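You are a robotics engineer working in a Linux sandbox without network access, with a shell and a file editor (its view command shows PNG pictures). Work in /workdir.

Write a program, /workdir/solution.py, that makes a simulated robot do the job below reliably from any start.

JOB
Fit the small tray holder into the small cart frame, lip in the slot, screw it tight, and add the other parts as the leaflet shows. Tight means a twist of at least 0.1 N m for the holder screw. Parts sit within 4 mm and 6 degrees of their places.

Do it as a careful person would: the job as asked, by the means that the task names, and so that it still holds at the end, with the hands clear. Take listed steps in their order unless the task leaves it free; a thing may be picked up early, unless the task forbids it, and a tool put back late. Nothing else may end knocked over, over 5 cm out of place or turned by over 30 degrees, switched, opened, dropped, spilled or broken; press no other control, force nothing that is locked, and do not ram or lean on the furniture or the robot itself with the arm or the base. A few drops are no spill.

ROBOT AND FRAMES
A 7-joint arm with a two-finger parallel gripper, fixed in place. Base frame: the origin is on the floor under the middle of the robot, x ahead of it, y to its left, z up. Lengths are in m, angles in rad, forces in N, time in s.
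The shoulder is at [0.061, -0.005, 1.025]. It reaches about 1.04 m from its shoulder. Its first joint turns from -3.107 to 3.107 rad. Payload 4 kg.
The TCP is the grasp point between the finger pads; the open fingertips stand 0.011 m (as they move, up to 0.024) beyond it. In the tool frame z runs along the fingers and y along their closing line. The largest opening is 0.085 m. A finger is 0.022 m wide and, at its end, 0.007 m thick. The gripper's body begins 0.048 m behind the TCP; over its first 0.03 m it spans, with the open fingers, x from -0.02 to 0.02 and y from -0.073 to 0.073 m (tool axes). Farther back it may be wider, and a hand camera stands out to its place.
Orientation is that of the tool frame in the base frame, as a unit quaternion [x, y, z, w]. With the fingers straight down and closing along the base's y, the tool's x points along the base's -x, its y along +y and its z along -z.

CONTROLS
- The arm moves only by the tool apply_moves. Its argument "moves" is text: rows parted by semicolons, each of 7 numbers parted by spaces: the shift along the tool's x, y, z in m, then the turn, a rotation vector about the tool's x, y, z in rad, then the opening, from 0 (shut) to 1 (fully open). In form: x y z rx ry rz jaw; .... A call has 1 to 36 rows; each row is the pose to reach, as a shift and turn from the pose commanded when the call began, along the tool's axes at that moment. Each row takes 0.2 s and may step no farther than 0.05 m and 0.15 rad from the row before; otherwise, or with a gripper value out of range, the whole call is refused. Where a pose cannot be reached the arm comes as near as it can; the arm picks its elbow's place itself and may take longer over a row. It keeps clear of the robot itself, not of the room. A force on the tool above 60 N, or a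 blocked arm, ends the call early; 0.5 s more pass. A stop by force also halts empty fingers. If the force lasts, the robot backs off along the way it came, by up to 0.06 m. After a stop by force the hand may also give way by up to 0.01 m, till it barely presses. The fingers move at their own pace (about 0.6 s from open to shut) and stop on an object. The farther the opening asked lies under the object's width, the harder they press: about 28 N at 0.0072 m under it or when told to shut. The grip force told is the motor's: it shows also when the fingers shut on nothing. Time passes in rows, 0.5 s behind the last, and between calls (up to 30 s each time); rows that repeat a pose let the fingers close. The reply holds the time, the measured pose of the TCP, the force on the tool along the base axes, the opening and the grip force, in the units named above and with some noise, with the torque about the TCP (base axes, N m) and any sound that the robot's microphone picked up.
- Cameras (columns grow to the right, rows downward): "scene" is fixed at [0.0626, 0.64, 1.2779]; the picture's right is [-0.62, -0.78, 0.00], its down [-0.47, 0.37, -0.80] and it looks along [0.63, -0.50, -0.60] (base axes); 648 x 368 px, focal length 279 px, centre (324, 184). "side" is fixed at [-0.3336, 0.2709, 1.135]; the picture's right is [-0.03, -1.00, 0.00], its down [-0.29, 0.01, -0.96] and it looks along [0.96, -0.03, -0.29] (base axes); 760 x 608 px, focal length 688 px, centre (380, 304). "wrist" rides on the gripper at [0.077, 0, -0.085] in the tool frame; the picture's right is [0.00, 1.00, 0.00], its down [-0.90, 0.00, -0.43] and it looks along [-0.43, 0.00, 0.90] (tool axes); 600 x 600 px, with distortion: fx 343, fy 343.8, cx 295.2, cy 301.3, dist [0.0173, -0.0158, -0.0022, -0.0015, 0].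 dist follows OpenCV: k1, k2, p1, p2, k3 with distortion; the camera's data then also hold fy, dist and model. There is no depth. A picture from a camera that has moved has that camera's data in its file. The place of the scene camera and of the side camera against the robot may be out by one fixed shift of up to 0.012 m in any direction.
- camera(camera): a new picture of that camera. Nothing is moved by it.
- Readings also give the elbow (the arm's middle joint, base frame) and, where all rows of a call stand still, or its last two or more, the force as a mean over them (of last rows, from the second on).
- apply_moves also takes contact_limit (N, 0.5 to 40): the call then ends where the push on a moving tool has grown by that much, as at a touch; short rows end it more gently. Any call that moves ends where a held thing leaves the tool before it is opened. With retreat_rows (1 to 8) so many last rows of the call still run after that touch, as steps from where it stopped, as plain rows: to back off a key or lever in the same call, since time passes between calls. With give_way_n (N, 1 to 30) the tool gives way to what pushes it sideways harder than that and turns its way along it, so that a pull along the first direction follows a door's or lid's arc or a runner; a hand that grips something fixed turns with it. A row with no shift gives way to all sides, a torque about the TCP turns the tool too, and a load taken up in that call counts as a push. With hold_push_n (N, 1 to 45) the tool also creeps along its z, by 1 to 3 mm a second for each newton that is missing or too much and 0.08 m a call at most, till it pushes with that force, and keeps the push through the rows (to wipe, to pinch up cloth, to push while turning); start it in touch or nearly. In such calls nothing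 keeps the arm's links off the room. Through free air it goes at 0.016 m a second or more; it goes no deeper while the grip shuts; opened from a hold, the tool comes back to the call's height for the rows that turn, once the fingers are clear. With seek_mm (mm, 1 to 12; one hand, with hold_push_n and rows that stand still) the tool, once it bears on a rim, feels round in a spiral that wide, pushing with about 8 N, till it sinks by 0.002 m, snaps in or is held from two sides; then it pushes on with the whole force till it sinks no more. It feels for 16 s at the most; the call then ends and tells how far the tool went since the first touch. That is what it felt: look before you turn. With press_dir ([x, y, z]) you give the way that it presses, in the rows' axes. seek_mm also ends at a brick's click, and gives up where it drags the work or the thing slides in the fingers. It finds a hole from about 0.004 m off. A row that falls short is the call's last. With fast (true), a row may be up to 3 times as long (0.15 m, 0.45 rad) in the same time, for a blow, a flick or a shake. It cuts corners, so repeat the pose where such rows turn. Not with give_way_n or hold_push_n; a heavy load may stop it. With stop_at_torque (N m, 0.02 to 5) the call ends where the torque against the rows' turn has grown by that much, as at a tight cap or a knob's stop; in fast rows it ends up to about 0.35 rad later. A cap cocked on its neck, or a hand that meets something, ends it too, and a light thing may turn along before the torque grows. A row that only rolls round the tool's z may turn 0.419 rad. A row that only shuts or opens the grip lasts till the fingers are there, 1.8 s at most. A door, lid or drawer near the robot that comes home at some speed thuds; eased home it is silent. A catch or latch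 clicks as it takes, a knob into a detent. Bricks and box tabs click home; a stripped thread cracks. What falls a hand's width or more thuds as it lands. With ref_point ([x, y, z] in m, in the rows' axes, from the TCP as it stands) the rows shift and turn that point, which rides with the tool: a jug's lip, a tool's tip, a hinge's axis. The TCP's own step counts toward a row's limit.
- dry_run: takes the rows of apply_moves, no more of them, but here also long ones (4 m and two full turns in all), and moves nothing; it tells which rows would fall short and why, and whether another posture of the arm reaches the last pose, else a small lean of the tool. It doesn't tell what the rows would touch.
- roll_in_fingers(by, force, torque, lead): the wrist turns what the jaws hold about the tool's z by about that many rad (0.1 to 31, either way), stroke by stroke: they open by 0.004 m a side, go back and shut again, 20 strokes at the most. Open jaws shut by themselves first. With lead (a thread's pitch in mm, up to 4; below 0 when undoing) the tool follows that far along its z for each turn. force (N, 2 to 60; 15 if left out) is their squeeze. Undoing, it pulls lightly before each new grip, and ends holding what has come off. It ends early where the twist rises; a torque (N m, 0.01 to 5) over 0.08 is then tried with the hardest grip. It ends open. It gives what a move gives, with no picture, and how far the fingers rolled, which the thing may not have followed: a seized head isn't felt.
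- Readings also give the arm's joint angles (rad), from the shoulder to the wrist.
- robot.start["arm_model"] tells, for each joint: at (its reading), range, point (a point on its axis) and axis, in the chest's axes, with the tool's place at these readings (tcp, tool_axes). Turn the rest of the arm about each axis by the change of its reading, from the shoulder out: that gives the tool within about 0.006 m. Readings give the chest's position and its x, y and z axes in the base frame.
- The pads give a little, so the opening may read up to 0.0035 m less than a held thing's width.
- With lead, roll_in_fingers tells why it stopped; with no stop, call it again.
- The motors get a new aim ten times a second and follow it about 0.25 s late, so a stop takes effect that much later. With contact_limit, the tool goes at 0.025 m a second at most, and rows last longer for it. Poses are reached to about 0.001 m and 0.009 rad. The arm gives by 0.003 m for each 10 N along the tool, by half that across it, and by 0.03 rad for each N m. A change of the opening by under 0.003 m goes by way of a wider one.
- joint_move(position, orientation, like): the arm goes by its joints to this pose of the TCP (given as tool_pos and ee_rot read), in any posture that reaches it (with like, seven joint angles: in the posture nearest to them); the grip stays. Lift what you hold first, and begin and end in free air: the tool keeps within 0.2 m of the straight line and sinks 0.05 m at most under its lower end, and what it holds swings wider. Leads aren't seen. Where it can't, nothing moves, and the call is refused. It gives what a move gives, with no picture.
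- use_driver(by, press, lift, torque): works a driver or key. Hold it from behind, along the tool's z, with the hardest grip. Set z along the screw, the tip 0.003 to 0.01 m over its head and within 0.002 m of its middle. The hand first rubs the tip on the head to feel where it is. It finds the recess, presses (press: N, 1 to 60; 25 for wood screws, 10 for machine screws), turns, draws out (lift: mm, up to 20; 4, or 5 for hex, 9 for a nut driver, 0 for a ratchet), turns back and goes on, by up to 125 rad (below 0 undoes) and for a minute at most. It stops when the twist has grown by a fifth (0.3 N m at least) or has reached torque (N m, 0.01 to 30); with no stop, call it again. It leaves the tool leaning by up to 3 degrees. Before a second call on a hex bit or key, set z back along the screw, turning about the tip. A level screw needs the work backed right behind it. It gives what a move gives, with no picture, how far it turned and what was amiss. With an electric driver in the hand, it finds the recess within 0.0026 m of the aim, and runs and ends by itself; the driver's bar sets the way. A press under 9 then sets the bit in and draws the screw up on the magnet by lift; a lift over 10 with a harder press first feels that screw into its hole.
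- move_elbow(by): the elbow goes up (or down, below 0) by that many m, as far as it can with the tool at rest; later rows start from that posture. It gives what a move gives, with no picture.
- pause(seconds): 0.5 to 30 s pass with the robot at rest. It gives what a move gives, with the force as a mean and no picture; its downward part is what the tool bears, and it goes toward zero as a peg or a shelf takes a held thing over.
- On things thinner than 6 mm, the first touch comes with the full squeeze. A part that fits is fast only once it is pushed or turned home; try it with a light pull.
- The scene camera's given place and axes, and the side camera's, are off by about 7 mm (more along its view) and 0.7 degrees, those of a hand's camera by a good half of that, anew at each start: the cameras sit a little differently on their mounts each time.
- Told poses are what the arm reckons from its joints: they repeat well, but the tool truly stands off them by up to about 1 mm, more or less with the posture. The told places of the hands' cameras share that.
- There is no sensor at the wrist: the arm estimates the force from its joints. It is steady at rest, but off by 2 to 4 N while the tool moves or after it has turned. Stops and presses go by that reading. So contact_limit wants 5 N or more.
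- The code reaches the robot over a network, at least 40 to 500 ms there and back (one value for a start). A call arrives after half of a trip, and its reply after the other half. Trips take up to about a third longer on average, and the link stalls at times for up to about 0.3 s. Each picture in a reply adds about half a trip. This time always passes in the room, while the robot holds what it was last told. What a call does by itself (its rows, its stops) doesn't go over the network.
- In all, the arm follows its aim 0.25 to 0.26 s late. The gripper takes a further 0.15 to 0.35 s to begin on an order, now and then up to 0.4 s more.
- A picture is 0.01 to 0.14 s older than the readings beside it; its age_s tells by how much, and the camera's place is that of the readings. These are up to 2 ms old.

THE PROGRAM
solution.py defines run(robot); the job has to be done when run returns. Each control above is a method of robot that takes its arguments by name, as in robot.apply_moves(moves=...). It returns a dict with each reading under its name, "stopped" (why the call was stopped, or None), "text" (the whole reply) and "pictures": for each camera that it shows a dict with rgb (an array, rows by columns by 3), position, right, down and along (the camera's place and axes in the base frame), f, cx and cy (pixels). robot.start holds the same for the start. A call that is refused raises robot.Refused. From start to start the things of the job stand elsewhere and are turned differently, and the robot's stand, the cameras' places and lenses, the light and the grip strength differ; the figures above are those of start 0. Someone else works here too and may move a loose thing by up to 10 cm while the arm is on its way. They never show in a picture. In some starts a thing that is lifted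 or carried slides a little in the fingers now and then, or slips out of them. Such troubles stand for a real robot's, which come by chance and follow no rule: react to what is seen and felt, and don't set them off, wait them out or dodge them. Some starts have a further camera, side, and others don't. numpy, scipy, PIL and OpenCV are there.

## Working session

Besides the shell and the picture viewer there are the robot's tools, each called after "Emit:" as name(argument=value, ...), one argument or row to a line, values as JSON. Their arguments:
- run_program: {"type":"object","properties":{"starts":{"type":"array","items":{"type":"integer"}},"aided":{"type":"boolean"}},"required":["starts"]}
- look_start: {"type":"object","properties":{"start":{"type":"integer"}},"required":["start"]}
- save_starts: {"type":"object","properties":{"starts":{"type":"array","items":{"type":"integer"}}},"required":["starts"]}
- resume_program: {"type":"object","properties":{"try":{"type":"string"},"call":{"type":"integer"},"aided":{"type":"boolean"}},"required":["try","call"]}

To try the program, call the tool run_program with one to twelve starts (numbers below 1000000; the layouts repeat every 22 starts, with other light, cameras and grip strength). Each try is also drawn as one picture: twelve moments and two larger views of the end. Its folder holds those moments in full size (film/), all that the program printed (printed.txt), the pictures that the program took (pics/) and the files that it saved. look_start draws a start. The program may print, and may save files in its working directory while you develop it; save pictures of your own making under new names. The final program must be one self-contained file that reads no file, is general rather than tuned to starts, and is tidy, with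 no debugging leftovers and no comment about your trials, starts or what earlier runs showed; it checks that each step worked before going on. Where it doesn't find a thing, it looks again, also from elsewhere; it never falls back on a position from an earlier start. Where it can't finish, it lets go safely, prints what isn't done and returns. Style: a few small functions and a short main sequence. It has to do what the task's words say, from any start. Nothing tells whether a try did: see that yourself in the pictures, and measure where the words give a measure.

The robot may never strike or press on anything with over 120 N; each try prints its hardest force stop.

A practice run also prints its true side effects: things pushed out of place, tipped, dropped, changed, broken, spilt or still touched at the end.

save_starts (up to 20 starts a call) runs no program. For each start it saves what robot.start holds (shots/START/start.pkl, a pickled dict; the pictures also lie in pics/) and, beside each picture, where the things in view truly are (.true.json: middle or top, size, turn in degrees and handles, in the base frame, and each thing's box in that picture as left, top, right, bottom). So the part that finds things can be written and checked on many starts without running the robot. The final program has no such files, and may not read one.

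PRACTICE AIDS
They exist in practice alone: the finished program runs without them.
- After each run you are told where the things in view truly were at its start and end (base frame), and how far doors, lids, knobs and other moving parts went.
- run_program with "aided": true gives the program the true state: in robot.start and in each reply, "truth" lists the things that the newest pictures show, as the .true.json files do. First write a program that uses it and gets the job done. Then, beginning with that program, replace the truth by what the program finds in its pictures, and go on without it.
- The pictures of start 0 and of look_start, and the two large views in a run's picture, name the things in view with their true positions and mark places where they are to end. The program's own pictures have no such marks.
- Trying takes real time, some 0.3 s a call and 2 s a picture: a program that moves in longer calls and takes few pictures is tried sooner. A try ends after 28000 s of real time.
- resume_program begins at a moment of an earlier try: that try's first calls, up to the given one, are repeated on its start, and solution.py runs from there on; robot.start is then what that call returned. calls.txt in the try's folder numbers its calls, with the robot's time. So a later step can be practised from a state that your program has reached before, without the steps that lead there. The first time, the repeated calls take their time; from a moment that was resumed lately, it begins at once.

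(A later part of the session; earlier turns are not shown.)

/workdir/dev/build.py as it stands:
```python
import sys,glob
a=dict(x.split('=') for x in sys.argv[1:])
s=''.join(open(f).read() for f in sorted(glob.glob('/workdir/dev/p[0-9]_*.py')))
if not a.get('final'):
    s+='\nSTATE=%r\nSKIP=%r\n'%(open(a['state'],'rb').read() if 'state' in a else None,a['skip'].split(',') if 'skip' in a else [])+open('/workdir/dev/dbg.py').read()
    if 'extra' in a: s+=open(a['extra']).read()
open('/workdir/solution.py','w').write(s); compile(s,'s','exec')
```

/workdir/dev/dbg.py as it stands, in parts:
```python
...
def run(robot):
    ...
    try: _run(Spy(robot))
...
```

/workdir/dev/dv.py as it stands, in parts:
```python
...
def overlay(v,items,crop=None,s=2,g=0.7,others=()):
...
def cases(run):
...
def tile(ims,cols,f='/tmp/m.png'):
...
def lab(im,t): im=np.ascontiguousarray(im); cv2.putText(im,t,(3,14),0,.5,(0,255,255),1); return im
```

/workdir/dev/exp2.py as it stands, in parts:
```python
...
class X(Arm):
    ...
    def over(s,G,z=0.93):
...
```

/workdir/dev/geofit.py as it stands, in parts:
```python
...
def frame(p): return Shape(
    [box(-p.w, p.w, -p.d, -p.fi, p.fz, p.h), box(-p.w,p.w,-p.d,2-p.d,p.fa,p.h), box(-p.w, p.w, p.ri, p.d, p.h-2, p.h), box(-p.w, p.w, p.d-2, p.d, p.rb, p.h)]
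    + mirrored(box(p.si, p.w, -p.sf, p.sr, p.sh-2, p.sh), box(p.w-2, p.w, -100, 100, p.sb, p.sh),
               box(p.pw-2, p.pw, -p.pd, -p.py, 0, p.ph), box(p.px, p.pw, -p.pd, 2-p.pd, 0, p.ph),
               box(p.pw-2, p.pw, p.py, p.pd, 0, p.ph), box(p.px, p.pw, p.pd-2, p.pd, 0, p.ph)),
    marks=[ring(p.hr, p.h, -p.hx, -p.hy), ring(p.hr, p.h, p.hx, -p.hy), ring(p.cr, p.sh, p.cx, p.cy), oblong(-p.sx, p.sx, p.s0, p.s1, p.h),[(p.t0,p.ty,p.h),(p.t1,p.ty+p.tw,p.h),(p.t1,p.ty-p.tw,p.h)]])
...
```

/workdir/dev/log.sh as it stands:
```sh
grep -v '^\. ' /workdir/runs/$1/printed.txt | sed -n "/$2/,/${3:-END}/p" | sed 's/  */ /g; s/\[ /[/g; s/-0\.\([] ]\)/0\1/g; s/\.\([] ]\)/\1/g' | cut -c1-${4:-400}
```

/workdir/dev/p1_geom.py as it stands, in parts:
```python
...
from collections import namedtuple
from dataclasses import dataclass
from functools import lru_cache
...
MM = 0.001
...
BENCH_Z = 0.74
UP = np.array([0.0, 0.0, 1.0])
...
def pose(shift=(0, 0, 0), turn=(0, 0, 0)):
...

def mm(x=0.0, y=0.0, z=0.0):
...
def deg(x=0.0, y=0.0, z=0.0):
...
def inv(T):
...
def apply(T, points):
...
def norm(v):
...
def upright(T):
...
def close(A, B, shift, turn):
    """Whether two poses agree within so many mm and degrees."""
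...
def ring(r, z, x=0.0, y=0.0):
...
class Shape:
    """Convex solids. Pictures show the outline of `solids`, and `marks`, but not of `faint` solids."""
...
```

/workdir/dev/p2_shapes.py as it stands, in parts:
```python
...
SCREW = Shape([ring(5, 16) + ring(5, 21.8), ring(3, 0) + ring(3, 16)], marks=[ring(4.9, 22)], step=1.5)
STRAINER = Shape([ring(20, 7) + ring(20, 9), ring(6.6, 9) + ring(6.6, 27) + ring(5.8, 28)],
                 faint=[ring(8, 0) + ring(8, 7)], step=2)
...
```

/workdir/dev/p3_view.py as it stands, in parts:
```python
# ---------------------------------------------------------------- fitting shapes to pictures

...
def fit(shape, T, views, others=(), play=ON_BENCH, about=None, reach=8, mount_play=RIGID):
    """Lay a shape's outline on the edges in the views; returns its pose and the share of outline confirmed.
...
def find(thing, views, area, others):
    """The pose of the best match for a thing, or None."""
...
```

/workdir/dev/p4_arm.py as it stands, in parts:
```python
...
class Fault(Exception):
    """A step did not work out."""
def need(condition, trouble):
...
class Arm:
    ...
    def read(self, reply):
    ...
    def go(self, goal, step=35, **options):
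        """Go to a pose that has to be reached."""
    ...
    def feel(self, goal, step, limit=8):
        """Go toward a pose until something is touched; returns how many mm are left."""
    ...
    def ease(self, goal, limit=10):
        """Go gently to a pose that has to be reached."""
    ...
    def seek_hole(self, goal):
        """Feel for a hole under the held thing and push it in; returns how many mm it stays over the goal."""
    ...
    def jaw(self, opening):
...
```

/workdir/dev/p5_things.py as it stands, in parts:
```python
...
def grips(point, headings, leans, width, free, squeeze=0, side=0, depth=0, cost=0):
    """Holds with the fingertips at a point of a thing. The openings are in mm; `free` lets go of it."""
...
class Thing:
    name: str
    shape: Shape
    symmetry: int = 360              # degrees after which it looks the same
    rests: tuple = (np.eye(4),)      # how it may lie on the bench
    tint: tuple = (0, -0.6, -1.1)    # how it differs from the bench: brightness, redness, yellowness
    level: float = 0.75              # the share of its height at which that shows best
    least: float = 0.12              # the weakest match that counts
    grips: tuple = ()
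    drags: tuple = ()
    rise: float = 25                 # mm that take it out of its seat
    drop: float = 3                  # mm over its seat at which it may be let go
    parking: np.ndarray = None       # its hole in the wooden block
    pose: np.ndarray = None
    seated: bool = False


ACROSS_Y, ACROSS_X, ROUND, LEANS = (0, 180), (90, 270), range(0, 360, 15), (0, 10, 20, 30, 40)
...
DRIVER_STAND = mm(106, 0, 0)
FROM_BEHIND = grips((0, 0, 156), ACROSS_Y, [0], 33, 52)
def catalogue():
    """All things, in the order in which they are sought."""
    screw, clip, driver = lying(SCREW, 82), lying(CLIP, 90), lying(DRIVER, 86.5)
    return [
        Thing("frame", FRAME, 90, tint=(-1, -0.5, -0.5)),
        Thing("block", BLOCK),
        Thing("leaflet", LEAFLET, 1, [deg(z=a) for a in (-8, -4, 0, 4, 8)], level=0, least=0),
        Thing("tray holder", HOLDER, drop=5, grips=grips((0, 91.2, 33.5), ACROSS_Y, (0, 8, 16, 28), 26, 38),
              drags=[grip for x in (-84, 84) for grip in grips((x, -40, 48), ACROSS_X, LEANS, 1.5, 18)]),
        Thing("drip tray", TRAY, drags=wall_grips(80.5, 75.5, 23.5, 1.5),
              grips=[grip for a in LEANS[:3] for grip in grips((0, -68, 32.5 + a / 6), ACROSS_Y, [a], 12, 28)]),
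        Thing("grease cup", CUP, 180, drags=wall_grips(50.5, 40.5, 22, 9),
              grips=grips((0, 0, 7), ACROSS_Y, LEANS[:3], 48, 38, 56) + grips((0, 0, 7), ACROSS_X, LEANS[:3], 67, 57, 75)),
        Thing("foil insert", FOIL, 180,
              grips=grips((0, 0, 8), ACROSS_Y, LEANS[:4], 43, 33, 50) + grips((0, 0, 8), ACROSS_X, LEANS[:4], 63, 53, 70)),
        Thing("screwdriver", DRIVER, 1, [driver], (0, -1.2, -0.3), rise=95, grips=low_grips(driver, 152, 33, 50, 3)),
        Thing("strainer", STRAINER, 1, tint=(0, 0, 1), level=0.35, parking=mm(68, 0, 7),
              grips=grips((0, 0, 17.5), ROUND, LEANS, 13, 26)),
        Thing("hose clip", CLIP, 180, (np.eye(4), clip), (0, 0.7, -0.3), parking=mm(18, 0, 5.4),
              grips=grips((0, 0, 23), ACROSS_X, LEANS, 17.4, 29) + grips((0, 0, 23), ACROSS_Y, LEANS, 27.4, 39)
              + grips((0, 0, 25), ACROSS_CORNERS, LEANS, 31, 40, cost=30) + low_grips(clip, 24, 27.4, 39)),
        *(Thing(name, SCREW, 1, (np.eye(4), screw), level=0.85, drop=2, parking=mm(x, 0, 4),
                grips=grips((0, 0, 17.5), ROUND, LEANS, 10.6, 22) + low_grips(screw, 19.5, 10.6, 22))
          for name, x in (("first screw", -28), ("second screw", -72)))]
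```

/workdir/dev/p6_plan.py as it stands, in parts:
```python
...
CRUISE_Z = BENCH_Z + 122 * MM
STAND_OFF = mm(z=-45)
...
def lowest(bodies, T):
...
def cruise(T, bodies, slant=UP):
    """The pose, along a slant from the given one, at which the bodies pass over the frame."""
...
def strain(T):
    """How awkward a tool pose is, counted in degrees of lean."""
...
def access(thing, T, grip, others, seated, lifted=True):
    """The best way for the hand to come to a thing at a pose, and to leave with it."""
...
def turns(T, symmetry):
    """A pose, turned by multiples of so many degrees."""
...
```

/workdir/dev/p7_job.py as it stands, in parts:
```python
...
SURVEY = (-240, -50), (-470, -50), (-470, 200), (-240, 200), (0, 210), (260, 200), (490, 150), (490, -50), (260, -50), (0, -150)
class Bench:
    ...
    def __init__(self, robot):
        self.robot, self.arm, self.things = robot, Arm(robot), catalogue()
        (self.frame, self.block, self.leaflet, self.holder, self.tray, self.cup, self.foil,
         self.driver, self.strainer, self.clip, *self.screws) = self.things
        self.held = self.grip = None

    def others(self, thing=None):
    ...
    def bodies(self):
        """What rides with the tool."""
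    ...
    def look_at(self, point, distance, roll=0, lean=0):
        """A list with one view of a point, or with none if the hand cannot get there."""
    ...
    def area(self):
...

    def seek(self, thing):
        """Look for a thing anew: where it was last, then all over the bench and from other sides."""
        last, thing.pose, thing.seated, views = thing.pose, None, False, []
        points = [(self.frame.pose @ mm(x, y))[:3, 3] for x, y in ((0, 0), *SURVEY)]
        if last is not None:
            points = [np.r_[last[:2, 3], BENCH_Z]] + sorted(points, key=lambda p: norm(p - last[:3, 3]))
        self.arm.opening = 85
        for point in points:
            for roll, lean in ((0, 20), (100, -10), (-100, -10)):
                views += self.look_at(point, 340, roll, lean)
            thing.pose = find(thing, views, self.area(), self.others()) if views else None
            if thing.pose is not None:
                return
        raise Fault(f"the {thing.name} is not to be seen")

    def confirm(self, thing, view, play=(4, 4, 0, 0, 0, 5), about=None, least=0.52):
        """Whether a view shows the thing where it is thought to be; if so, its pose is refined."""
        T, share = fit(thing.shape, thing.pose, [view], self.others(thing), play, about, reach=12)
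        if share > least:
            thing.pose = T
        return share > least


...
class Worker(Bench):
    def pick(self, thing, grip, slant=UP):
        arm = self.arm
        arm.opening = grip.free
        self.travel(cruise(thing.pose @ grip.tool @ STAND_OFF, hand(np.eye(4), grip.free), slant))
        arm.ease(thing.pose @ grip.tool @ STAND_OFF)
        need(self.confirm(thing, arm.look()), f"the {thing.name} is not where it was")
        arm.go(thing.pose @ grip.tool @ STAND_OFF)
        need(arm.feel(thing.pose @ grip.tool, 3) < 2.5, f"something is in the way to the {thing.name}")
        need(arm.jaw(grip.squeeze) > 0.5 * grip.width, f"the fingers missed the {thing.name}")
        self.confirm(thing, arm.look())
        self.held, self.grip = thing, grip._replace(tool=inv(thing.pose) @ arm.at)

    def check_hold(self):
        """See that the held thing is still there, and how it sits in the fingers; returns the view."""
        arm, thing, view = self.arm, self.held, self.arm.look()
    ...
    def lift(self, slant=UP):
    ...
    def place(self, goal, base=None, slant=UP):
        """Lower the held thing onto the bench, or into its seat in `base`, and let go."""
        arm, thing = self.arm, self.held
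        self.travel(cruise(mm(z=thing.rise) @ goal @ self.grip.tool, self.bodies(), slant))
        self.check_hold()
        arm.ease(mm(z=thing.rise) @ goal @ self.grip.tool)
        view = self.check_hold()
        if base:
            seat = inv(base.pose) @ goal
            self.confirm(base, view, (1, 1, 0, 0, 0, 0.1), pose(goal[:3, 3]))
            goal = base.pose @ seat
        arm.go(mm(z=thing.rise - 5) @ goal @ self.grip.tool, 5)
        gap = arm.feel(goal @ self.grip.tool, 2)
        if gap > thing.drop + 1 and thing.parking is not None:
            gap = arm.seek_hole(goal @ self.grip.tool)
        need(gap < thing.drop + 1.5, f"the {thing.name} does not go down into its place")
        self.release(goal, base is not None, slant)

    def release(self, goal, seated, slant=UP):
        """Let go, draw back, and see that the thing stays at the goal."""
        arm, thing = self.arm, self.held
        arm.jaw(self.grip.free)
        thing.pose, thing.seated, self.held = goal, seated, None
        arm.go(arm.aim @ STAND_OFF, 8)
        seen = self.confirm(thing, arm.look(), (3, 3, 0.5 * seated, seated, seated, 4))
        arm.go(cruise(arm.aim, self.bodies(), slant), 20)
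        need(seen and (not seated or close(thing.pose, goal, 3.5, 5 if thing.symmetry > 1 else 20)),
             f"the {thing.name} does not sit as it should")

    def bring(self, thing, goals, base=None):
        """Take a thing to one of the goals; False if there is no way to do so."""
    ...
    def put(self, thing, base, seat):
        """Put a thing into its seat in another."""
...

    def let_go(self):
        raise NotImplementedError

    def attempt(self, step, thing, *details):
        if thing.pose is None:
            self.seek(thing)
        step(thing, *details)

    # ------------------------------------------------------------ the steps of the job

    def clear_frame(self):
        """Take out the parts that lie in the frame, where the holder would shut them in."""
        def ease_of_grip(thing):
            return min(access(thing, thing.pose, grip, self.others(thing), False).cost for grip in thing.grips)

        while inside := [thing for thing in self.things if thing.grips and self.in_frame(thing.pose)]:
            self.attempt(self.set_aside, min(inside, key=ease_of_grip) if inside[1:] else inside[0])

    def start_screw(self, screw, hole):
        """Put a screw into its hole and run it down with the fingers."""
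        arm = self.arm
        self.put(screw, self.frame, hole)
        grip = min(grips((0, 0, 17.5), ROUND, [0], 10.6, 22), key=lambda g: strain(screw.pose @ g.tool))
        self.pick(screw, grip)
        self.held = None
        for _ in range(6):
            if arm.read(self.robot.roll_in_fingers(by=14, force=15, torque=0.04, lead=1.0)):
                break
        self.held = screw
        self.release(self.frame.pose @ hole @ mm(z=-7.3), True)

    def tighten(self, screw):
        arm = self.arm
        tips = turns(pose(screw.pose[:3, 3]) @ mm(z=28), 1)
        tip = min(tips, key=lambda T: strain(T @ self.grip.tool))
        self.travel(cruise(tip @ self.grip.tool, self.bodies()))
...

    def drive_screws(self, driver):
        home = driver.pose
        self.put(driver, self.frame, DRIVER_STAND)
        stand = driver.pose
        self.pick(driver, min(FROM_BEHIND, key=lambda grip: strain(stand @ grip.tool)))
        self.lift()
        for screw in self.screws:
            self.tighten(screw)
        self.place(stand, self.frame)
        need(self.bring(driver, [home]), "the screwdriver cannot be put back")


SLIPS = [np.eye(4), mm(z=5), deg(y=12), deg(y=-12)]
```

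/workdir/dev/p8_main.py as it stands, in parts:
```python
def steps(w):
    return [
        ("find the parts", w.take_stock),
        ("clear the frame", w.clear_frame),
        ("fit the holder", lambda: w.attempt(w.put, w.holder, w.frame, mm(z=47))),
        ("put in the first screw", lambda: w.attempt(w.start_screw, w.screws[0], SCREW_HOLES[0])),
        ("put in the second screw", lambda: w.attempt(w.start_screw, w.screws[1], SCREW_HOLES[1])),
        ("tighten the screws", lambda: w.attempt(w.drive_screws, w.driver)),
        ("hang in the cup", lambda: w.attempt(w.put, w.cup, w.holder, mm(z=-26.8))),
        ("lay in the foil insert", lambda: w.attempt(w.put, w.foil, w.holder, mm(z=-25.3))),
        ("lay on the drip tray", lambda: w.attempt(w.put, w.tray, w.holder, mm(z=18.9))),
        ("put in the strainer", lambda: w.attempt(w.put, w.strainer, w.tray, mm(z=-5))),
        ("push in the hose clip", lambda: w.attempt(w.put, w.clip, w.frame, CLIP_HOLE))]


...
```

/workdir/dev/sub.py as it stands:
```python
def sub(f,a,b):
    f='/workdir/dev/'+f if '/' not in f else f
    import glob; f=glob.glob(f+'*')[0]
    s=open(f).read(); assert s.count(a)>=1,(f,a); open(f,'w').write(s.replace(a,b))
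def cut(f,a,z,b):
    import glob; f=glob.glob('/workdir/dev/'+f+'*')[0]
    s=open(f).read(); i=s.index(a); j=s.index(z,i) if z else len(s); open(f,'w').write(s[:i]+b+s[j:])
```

View /tmp/m.png

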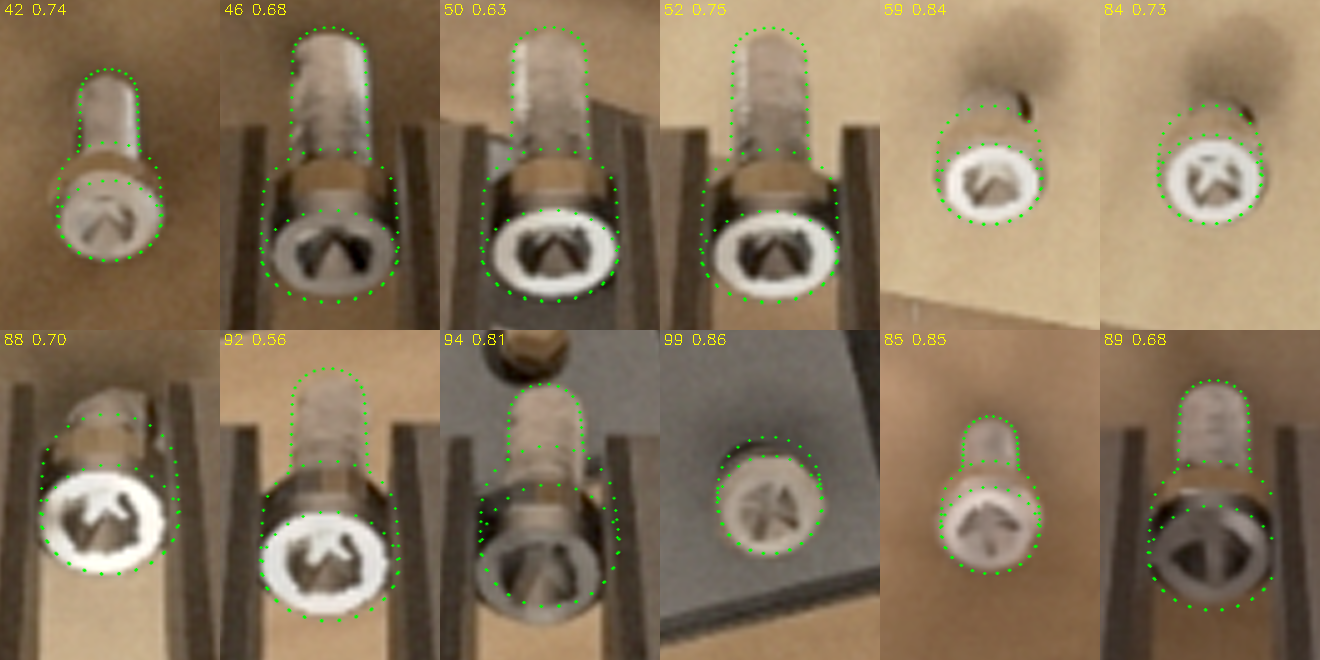

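```bash
cd /workdir && python - <<'E'
exec(open('/workdir/dev/sub.py').read())
cut('p2','SCREW =','STRAINER =','SCREW = Shape([ring(5, 16) + ring(5, 20) + ring(4.6, 21.9), ring(2.3, 0) + ring(2.85, 0.8) + ring(2.85, 16)],\n              marks=[ring(4.6, 22)], step=1.5)\n')
sub('p5','level=0.85, drop=2','level=0.85, least=0.23, drop=2')
sub('p5','    seated: bool = False\n','    home: np.ndarray = None          # where it was first taken from\n    seated: bool = False\n')
sub('p5','grips((0, 0, 17.5), ROUND, LEANS, 13, 26)','grips((0, 0, 17.5), ROUND, LEANS, 14, 27)')
sub('p7','''        self.held, self.grip = thing, grip._replace(tool=inv(thing.pose) @ arm.at)
''','''        self.held, self.grip = thing, grip._replace(tool=inv(thing.pose) @ arm.at)
        self.origin = thing.pose, self.frame if thing.seated else None
        thing.home = thing.pose if thing.home is None else thing.home
''')
sub('p7','self.held = self.grip = None','self.held = self.grip = self.origin = None\n        self.loose = list(self.screws)')
cut('p7','        arm.ease(mm(z=thing.rise) @ goal','    def release(','''        seat = inv(base.pose) @ goal if base else None
        for _ in range(3):
            arm.ease(mm(z=thing.rise) @ goal @ self.grip.tool)
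            view = self.check_hold()
            if base and self.confirm(base, view, (1, 1, 0, 0, 0, 0.1), pose(goal[:3, 3])):
                goal = base.pose @ seat
            arm.go(mm(z=thing.rise - 5) @ goal @ self.grip.tool, 5)
            gap = arm.feel(goal @ self.grip.tool, 2)
            if gap > thing.drop + 1.5 and thing.parking is not None:
                gap = arm.seek_hole(goal @ self.grip.tool)
            if gap < thing.drop + 1.5:
                return self.release(goal, base is not None, slant)
        raise Fault(f"the {thing.name} does not go down into its place")

''')
cut('p7','    def let_go(self','    # ------','''    def let_go(self):
        """Set down what is held, where it is safe, and draw the hand back."""
        arm, thing = self.arm, self.held
        with suppress(Fault, self.robot.Refused):
            if thing:
                self.check_hold()
                goals, base = ([self.origin[0]], self.origin[1])
                if thing.parking is not None and upright(goals[0]):
                    goals, base = turns(self.block.pose @ thing.parking, 1), self.block
                way, goal = min(((access(thing, T, self.grip, self.others(thing), True), T) for T in goals), key=lambda w: w[0].cost)
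                arm.ease(cruise(arm.aim, self.bodies()))
                self.place(goal, base, way.slant)
        with suppress(Fault, self.robot.Refused):
            if self.held:
                arm.feel(pose((BENCH_Z - lowest(self.bodies(), arm.aim)) * UP) @ arm.aim, 3, 6)
        if thing:
            thing.pose, self.held = arm.at @ inv(self.grip.tool) if self.held else thing.pose, None
            arm.jaw(self.grip.free)
        if lowest(self.bodies(), arm.aim) < CRUISE_Z - 2 * MM:
            arm.feel(arm.aim @ STAND_OFF, 5, 15)
            arm.feel(cruise(arm.aim, self.bodies(), arm.aim[:3, 2] / arm.aim[2, 2]), 5, 15)

    def attempt(self, step, thing, *details):
        """Do a step with a thing; after a mishap, find the thing again and start over."""
        for tries in range(1, TRIES + 1):
            try:
                if thing.pose is None or tries > 1:
                    self.seek(thing)
                return step(thing, *details)
            except (Fault, self.robot.Refused):
                self.let_go()
                if tries == TRIES:
                    raise

''')
cut('p7','    def seek(self','    def confirm(','''    def circle(self, point):
        """Views of a point from three sides."""
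        return [view for roll, lean in ((-100, -12), (0, 22), (100, -12)) for view in self.look_at(point, 300, roll, lean)]

    def seek(self, thing):
        """Look for a thing anew: where it was last, then all over the bench."""
        last, thing.pose, views = thing.pose, None, []
        points = [(self.frame.pose @ mm(x, y))[:3, 3] for x, y in ((0, 0), *SURVEY)]
        self.arm.opening = 85
        if last is not None:
            middle = apply(last, thing.shape.middle)
            views, points = self.circle(np.r_[middle[:2], BENCH_Z + 0.04]), sorted(points, key=lambda p: norm(p - middle))
            if thing.seated and views:
                T, share = fit(thing.shape, last, views, self.others(), (5,) * 6, pose(middle), reach=16)
                if share > 0.65:
                    thing.pose = T
                    return
        thing.seated = False
        for point in points:
            thing.pose = find(thing, views, self.area(), self.others()) if views else None
            if thing.pose is not None:
                return
            views += self.circle(point)
        raise Fault(f"the {thing.name} is not to be seen")

''')
cut('p7','    def drive_screws(',None,'''    def drive_screws(self, driver):
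        """Stand the screwdriver in the clip's hole, so that it can be taken from behind, and tighten the screws."""
        if self.loose:
            if not driver.seated:
                self.put(driver, self.frame, DRIVER_STAND)
            stand = driver.pose
            self.pick(driver, min(FROM_BEHIND, key=lambda grip: strain(stand @ grip.tool)))
            self.lift()
            while self.loose:
                self.tighten(self.loose[-1])
                self.loose.pop()
            self.place(stand, self.frame)

    def put_back(self, thing):
        if thing.seated or not close(thing.pose @ pose(thing.shape.middle), thing.home @ pose(thing.shape.middle), 20, 15):
            need(self.bring(thing, [thing.home]), f"the {thing.name} cannot be put back")


SLIPS = [np.eye(4), mm(z=5), deg(y=12), deg(y=-12)]
TRIES = 5


''')
sub('p7','hole @ mm(z=-7.3)','hole @ mm(z=-4.7)')
sub('p8','''        ("hang in''','''        ("put the screwdriver back", lambda: w.attempt(w.put_back, w.driver)),
        ("hang in''')
sub('p1','from dataclasses','from contextlib import suppress\nfrom dataclasses')
E
python dev/build.py
```

```text
(no output)
```

Emit:
run_program(
  starts=[13,17],
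  aided=true,
)

```text
start 13: the program ran to its end; ended at 846 s after 246 calls; force stops 0; side effects: none; picture: runs/030_start13/film.png
truly, at the start (base frame, m): small tray holder middle [0.429, 0.17, 0.769], turned -99.0 degrees; grease cup middle [0.39, -0.352, 0.755], turned 111.0 degrees; foil insert middle [0.388, -0.53, 0.756], turned 151.0 degrees; small drip tray middle [0.628, -0.449, 0.763], turned 37.0 degrees; drain strainer middle [0.696, 0.019, 0.754], turned 121.0 degrees; holder screw middle [0.499, -0.063, 0.751], turned -177.0 degrees; holder screw middle [0.572, 0.08, 0.751], turned 92.0 degrees; hose clip middle [0.683, 0.283, 0.757], turned 109.0 degrees; cross screwdriver middle [0.467, 0.324, 0.755], turned -10.0 degrees
truly, at the end (base frame, m): small tray holder middle [0.527, -0.106, 0.816], turned -90.0 degrees; grease cup middle [0.39, -0.352, 0.755], turned 111.0 degrees; foil insert middle [0.388, -0.53, 0.756], turned 151.0 degrees; small drip tray middle [0.628, -0.449, 0.763], turned 37.0 degrees; drain strainer middle [0.696, 0.019, 0.754], turned 121.0 degrees; holder screw middle [0.43, -0.164, 0.82], turned 57.0 degrees; hose clip middle [0.683, 0.283, 0.757], turned 109.0 degrees; cross screwdriver middle [0.467, 0.326, 0.755], turned -11.0 degrees; small grate middle [0.396, 0.766, 0.745], turned 0.0 degrees
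                                                                                                                                                                                                                                                                                                                                                                                                                                                                                                                                                                                                                                                                                                                                                                                                                                                                                                                                                                                                                                                                                                                                                                                                                                                                                                                                                                                                                                                                                                                                                                                                                                                                                                                                                                                                                                                                                                                                                                                                                                                                                                                                                                                                                                                                                                                                          
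END calls 246 cpu 30 ['@151 the screwdriver is not where it was', '@166 the screwdriver is not where it was', '@182 the screwdriver is not where it was', '@214 the hand met something on its way', '@244 the screwdriver is not where it was', 'CRASH']

start 17: the program ran to its end; ended at 785 s after 226 calls; force stops 0; side effects: none; picture: runs/030_start17/film.png
truly, at the start (base frame, m): small tray holder middle [0.397, 0.139, 0.769], turned -1.0 degrees; grease cup middle [0.57, -0.071, 0.755], turned -92.0 degrees; foil insert middle [0.455, -0.615, 0.756], turned 16.0 degrees; small drip tray middle [0.484, -0.403, 0.763], turned 19.0 degrees; drain strainer middle [0.529, 0.188, 0.754], turned 147.0 degrees; holder screw middle [0.742, 0.153, 0.751], turned 74.0 degrees; holder screw middle [0.685, 0.232, 0.751], turned -101.0 degrees; hose clip middle [0.704, -0.027, 0.757], turned 152.0 degrees
truly, at the end (base frame, m): small tray holder middle [0.526, -0.106, 0.816], turned -90.0 degrees; grease cup middle [0.651, -0.37, 0.755], turned -62.0 degrees; foil insert middle [0.455, -0.615, 0.756], turned 16.0 degrees; small drip tray middle [0.484, -0.403, 0.763], turned 19.0 degrees; drain strainer middle [0.529, 0.188, 0.754], turned 147.0 degrees; holder screw middle [0.43, -0.164, 0.82], turned 41.0 degrees; holder screw middle [0.43, -0.048, 0.82], turned -132.0 degrees; hose clip middle [0.704, -0.027, 0.757], turned 152.0 degrees; cross screwdriver middle [0.546, 0.34, 0.755], turned -6.0 degrees
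                                                                                                                                                                                                                                                                                                                                                                                                                                                                                                                                                                                                                                                                                                                                                                                                                                                                                                                                                                                                                                                                                                                                                                                                                                                                                                                                                                                                                                                                                                                                                                                                                                                                                                                                                                                                                                                                                                                                                                                                                                                                                                                                                                                                                                                                                                                                        
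END calls 226 cpu 29 ['@166 the screwdriver is not where it was', '@180 the screwdriver is not where it was', '@195 the screwdriver is not where it was', '@210 the screwdriver is not where it was', '@224 the screwdriver is not where it was', 'CRASH']
```

```bash
cd /workdir; sh dev/log.sh 030_start13 "== put in the first" | head -130
```

```text
== put in the first screw @79 t=152 cpu=22
 @79 pick first screw [-303.1 100.2 3.9] y-30 t0.4 roll/lean [-5 0 0] w 10.6
 @82 confirm first screw 0.98 moved [0 0 0 0 0 -0.6] [-303.1 100.2 3.9] y-31 t0.4 TRUE d[0.5 0.2 0.1] t0
 @86 confirm first screw 0.86 moved [-0.1 0 0 0 0 0.4] [-303.2 100.3 3.9] y-31 t0.4 TRUE d[0.6 0.2 0.1] t1
 w 10.8 f 36.2
 @88 place [-58 -99 75] y-60 t0.0 roll/lean [-9 0 0]
 @90 hold first screw w10.8 ['0.76', '0.85', '0.64', '0.68', '0.86'] [0.1 -0.1 0.1 0 0 0 ] TRUE d[0 -0.1 -0.1] t1
 @92 hold first screw w10.8 ['0.80', '0.86', '0.69', '0.67', '0.79'] [0 -0.1 0 0 0 0 ] TRUE d[0.1 0.4 0.6] t1
 @92 confirm frame 0.95 moved [-1 -0.3 0 0 0 -0.1] [0 0 0] y-0 t0.0 
 release at [-57.6 -98.7 74.9] y-60 t0.2
 @97 confirm first screw 0.79 moved [0.1 0.7 -0.1 0.3 0 0.2] [-57.4 -98.7 74.9] y-60 t0.3 TRUE d[0 0.4 0.1] t0
 @98 pick first screw [-57.4 -98.7 74.9] y-60 t0.3 roll/lean [7 0 0] w 10.6
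 @101 confirm first screw 0.73 moved [-0.1 0 0 0 0 0 ] [-57.4 -98.6 74.9] y-60 t0.3 TRUE d[0 0.3 0.1] t0
 @105 confirm first screw 0.90 moved [0.4 -0.3 0 0 0 -0.2] [-57.5 -99.1 74.9] y-60 t0.3 TRUE d[0.1 0.8 0.1] t0
 w 10.4 f 36.0
 @106 roll_in_fingers [-57.3 -99 116 ] [-1.3, -0.4, -2.3] 0.0172 {'fingers rolled': 13.998, 'strokes': 6}
 @107 roll_in_fingers [-57.2 -98.3 113.7] [-2.4, -2.1, -0.8] 0.016 {'fingers rolled': 13.998, 'strokes': 7}
 @108 roll_in_fingers [-57.3 -98.3 111.3] [0.8, -1.9, -0.6] 0.0164 {'stopped': 'the twist at the wrist rose to the torque asked for', 'fingers rolled': 9.791, 'strokes': 5}
 release at [-57.3 -96.5 69.8] y144 t1.2
 @111 confirm first screw 0.91 moved [0.9 -0.7 0 0.4 0.1 -0.1] [-57.1 -99.7 70.3] y-0 t0.4 TRUE d[-0.4 1.4 -1.3] t0
== put in the second screw @112 t=378 cpu=23
 @112 pick second screw [-186.4 42.3 0 ] y-1 t0.0 roll/lean [5 0 0] w 10.6
 @116 confirm second screw 0.88 moved [0.4 0 0 0 0 -0.5] [-186 42.3 0 ] y-1 t0.0 TRUE d[0.4 1.2 0 ] t0
 @120 confirm second screw 0.94 moved [-0.5 -0.2 0 0 0 0.4] [-186.5 42.2 0 ] y-1 t0.0 TRUE d[0.9 0.4 0 ] t2
 w 10.4 f 36.0
 @122 place [58 -99 75] y-30 t0.0 roll/lean [8 0 0]
 @124 hold second screw w10.4 ['0.76', '0.89', '0.57', '0.62', '0.89'] [-0.2 -0.1 0 0 0 0 ] TRUE d[0.3 0.7 -0.2] t2
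 @126 hold second screw w10.4 ['0.75', '0.88', '0.66', '0.73', '0.89'] [0 -0.2 0.1 0 0 0 ] TRUE d[0.5 0.8 0.2] t2
 @126 confirm frame 0.89 moved [0.3 -0.2 0 0 0 0.1] [0 0 0] y0 t0.0 
 release at [58.3 -98.6 75.1] y-30 t0.3
 @131 confirm second screw 0.93 moved [-0.3 0.7 -0.1 0.3 0.1 0.2] [58.1 -98.2 74.9] y-30 t0.3 TRUE d[0.1 0.2 0.1] t0
 @132 pick second screw [58.1 -98.2 74.9] y-30 t0.3 roll/lean [-6 0 0] w 10.6
 @135 confirm second screw 0.84 moved [0.1 -0.2 0 0 0 0.1] [58.1 -98.5 74.9] y-30 t0.3 TRUE d[0.1 0.5 0.1] t0
 @139 confirm second screw 0.90 moved [0 -0.1 0 0 0 -0.3] [58 -98.5 74.9] y-30 t0.3 TRUE d[0.2 0.6 0.1] t0
 w 10.4 f 35.4
 @140 roll_in_fingers [58.4 -98.8 115.1] [-0.1, -2.7, -2.6] 0.0176 {'fingers rolled': 13.998, 'strokes': 6}
 @141 roll_in_fingers [58.7 -97.8 113.3] [0.6, 0.4, -2.5] 0.0176 {'fingers rolled': 13.998, 'strokes': 6}
 @142 roll_in_fingers [58.2 -98.9 112.1] [0.7, 0.0, -0.6] 0.0172 {'stopped': 'the twist at the wrist rose to the torque asked for', 'fingers rolled': 9.617, 'strokes': 5}
 release at [58.5 -97.3 70.1] y-152 t1.7
 @145 confirm second screw 0.93 moved [0.3 -0.4 0 0.3 0.2 0.4] [58.3 -99.4 70.3] y0 t0.4 TRUE d[-0.1 1.4 -1.3] t0
== tighten the screws @146 t=603 cpu=25
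 @146 pick screwdriver [-411.3 37.6 7.2] y-101 t86.5 roll/lean [-55 0 52] w 33
 @148 move_elbow [-447.4 -158.4 140.7] [-1.9, 1.6, -4.5] 0.0504 {'out of reach, approached as far as the arm can': 'row 1'}
 @151 confirm screwdriver 0.49 moved [0.1 0.2 0.9 0.2 0 0 ] [-411.3 37.6 7.2] y-101 t86.5 TRUE d[0 1.4 1.6] t0
 @151 FAULT the screwdriver is not where it was
 w 50.4 f 0.0
 @159 move_elbow [-431.4 2.7 248.2] [-3.2, -1.4, -0.1] 0.0852 {'out of reach, approached as far as the arm can': 'row 1'}
 match screwdriver [-411.3 37.5 7.2] y-101 t86.5 0.68/0.38 alt 0.25/0.33
 @160 SEEK screwdriver [-411.3 37.5 7.2] y-101 t86.5
 @160 pick screwdriver [-411.3 37.5 7.2] y-101 t86.5 roll/lean [-55 0 52] w 33
 @166 confirm screwdriver 0.45 moved [0.1 0.1 0.9 0.2 0 0 ] [-411.3 37.5 7.2] y-101 t86.5 TRUE d[0.2 1.5 1.6] t0
 @166 FAULT the screwdriver is not where it was
 w 50.4 f 0.1
 @172 move_elbow [-354.8 -154.7 223.7] [-2.1, 2.4, 0.6] 0.0852 {'out of reach, approached as far as the arm can': 'row 1'}
 @175 move_elbow [-430.9 2.7 248.7] [-2.0, 1.0, 1.1] 0.0852 {'out of reach, approached as far as the arm can': 'row 1'}
 match screwdriver [-411.4 37.6 7.2] y-101 t86.5 0.67/0.38 alt 0.27/0.33
 @176 SEEK screwdriver [-411.4 37.6 7.2] y-101 t86.5
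 @176 pick screwdriver [-411.4 37.6 7.2] y-101 t86.5 roll/lean [-55 0 52] w 33
 @182 confirm screwdriver 0.47 moved [0.1 0.4 0.9 0.2 0 0 ] [-411.4 37.6 7.2] y-101 t86.5 TRUE d[0.2 1.4 1.6] t0
 @182 FAULT the screwdriver is not where it was
 w 50.4 f 0.1
 @188 move_elbow [-354.9 -154.3 223.5] [-2.1, 2.2, -0.4] 0.0852 {'out of reach, approached as far as the arm can': 'row 1'}
 match screwdriver [-411.4 37.6 7.2] y-101 t86.5 0.65/0.37 alt 0.25/0.33
 @191 SEEK screwdriver [-411.4 37.6 7.2] y-101 t86.5
 @191 pick screwdriver [-411.4 37.6 7.2] y-101 t86.5 roll/lean [-55 0 52] w 33
 @197 confirm screwdriver 0.59 moved [0.1 -0.2 0.8 0.1 0 0 ] [-411.7 36.8 7.2] y-101 t86.5 TRUE d[0.7 2.2 1.6] t0
 @201 confirm screwdriver 0.80 moved [0.2 0.2 3.4 0.4 0 0 ] [-412.2 33.4 7.2] y-101 t86.5 TRUE d[1.9 5.4 1.6] t1
 w 33.2 f 35.4
 @203 place [106 0 0] y-60 t0.0 roll/lean [53 1 -35]
 @207 hold screwdriver w33.2 ['0.77', '0.87', '0.87', '0.62', '0.67'] [-0.4 0.2 -0.1 0 0.1 0 ] TRUE d[-0.4 2.3 -5.2] t86
 @209 hold screwdriver w33.2 ['0.74', '0.88', '0.86', '0.61', '0.58'] [-0.3 0.5 -0.1 0.1 0.1 0 ] TRUE d[-0.6 2.7 -4.8] t86
 @209 confirm frame 0.95 moved [-0.1 0.9 0 0 0 0 ] [0 0 0] y0 t0.0 
 @212 apply_moves [102.6 8.8 164.9] [1.2, 0.1, -0.7] 0.0332 {'stopped': 'stopped in row 21: the force on the tool changed by as much '}
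 @214 FAULT the hand met something on its way
 @215 hold screwdriver w33.2 ['0.67', '0.91', '0.84', '0.58', '0.59'] [-0.4 0.6 -0.1 0.1 0.1 0 ] USED [-0.5 0.5 -1.3 -0.1 0.4 -0.1] TRUE d[-1.4 2 -3.9] t86
 @216 place [-412.1 32.2 7.2] y-101 t86.5 roll/lean [-55 0 52]
 @220 hold screwdriver w33.2 ['0.63', '0.85', '0.88', '0.48', '0.68'] [0.5 -0.4 0.1 -0.1 -0.2 0 ] USED [0.7 -0.3 1.1 0.1 0.2 0.2] TRUE d[1.7 5.3 3.2] t1
 @222 hold screwdriver w33.2 ['0.79', '0.82', '0.82', '0.57', '0.70'] [0 -0.3 0 -0.1 0 0 ] TRUE d[0.6 5.1 2.5] t1
 release at [-412.6 33 8.4] y-101 t86.8
 @228 confirm screwdriver 0.66 moved [0 -1.6 0 -0.1 0 0 ] [-413.7 32.5 7.2] y-101 t86.5 TRUE d[1.4 5.1 1.6] t0
 @237 move_elbow [-434.5 -1.9 249.2] [-0.5, -2.4, -0.6] 0.0852 {'out of reach, approached as far as the arm can': 'row 1'}
 match screwdriver [-413.1 36.9 7.2] y-101 t86.5 0.65/0.37 alt 0.24/0.33
 @238 SEEK screwdriver [-413.1 36.9 7.2] y-101 t86.5
 @238 pick screwdriver [-413.1 36.9 7.2] y-101 t86.5 roll/lean [-55 0 52] w 33
 @244 confirm screwdriver 0.50 moved [0.1 -0.1 1.5 0.2 0 0 ] [-413.1 36.9 7.2] y-101 t86.5 TRUE d[0.4 0.8 1.6] t0
 @244 FAULT the screwdriver is not where it was
 w 50.0 f 0.1
g.symmetry), base):
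 File "solution.py", line 948, in bring
 self.pick(thing, move.grip, move.slant_out)
 File "solution.py", line 882, in pick
 need(self.confirm(thing, arm.look()), f"the {thing.name} is not where it was")
 File "solution.py", line 393, in need
 raise Fault(trouble)
<run_path>.Fault: the screwdriver is not where it was
END calls 246 cpu 30 ['@151 the screwdriver is not where it was', '@166 the screwdriver is not where it was', '@182 the screwdriver is not where it was', '@214 the hand met something on its way', '@244 the screwdriver is not where it was', 'CRASH']
```

```bash
cd /workdir
cat > /tmp/d.py <<'E'
exec(open('/workdir/dev/dv.py').read())
I=[]
for c in cases('030_start13')+cases('030_start17'):
    if 'driver' in c.name and (c.run[-2:],c.n) in (('13',151),('13',201),('13',209),('17',166)):
        v=c.view(); T,s=fit(c.shape,c.T,[v],c.others,(4,4,0,0,0,5),reach=12)
        I.append(lab(overlay(v,[(c.shape,T)],(300,800),2.4,others=c.others),'%d %.2f'%(c.n,s)))
tile(I,4)
E
python /tmp/d.py; ls runs/030_start13
```

```text
calls.txt
cases.pkl
film
film.png
pics
printed.txt
solution.py
state_000.pkl
state_039.pkl
state_058.pkl
state_079.pkl
state_112.pkl
state_146.pkl
```

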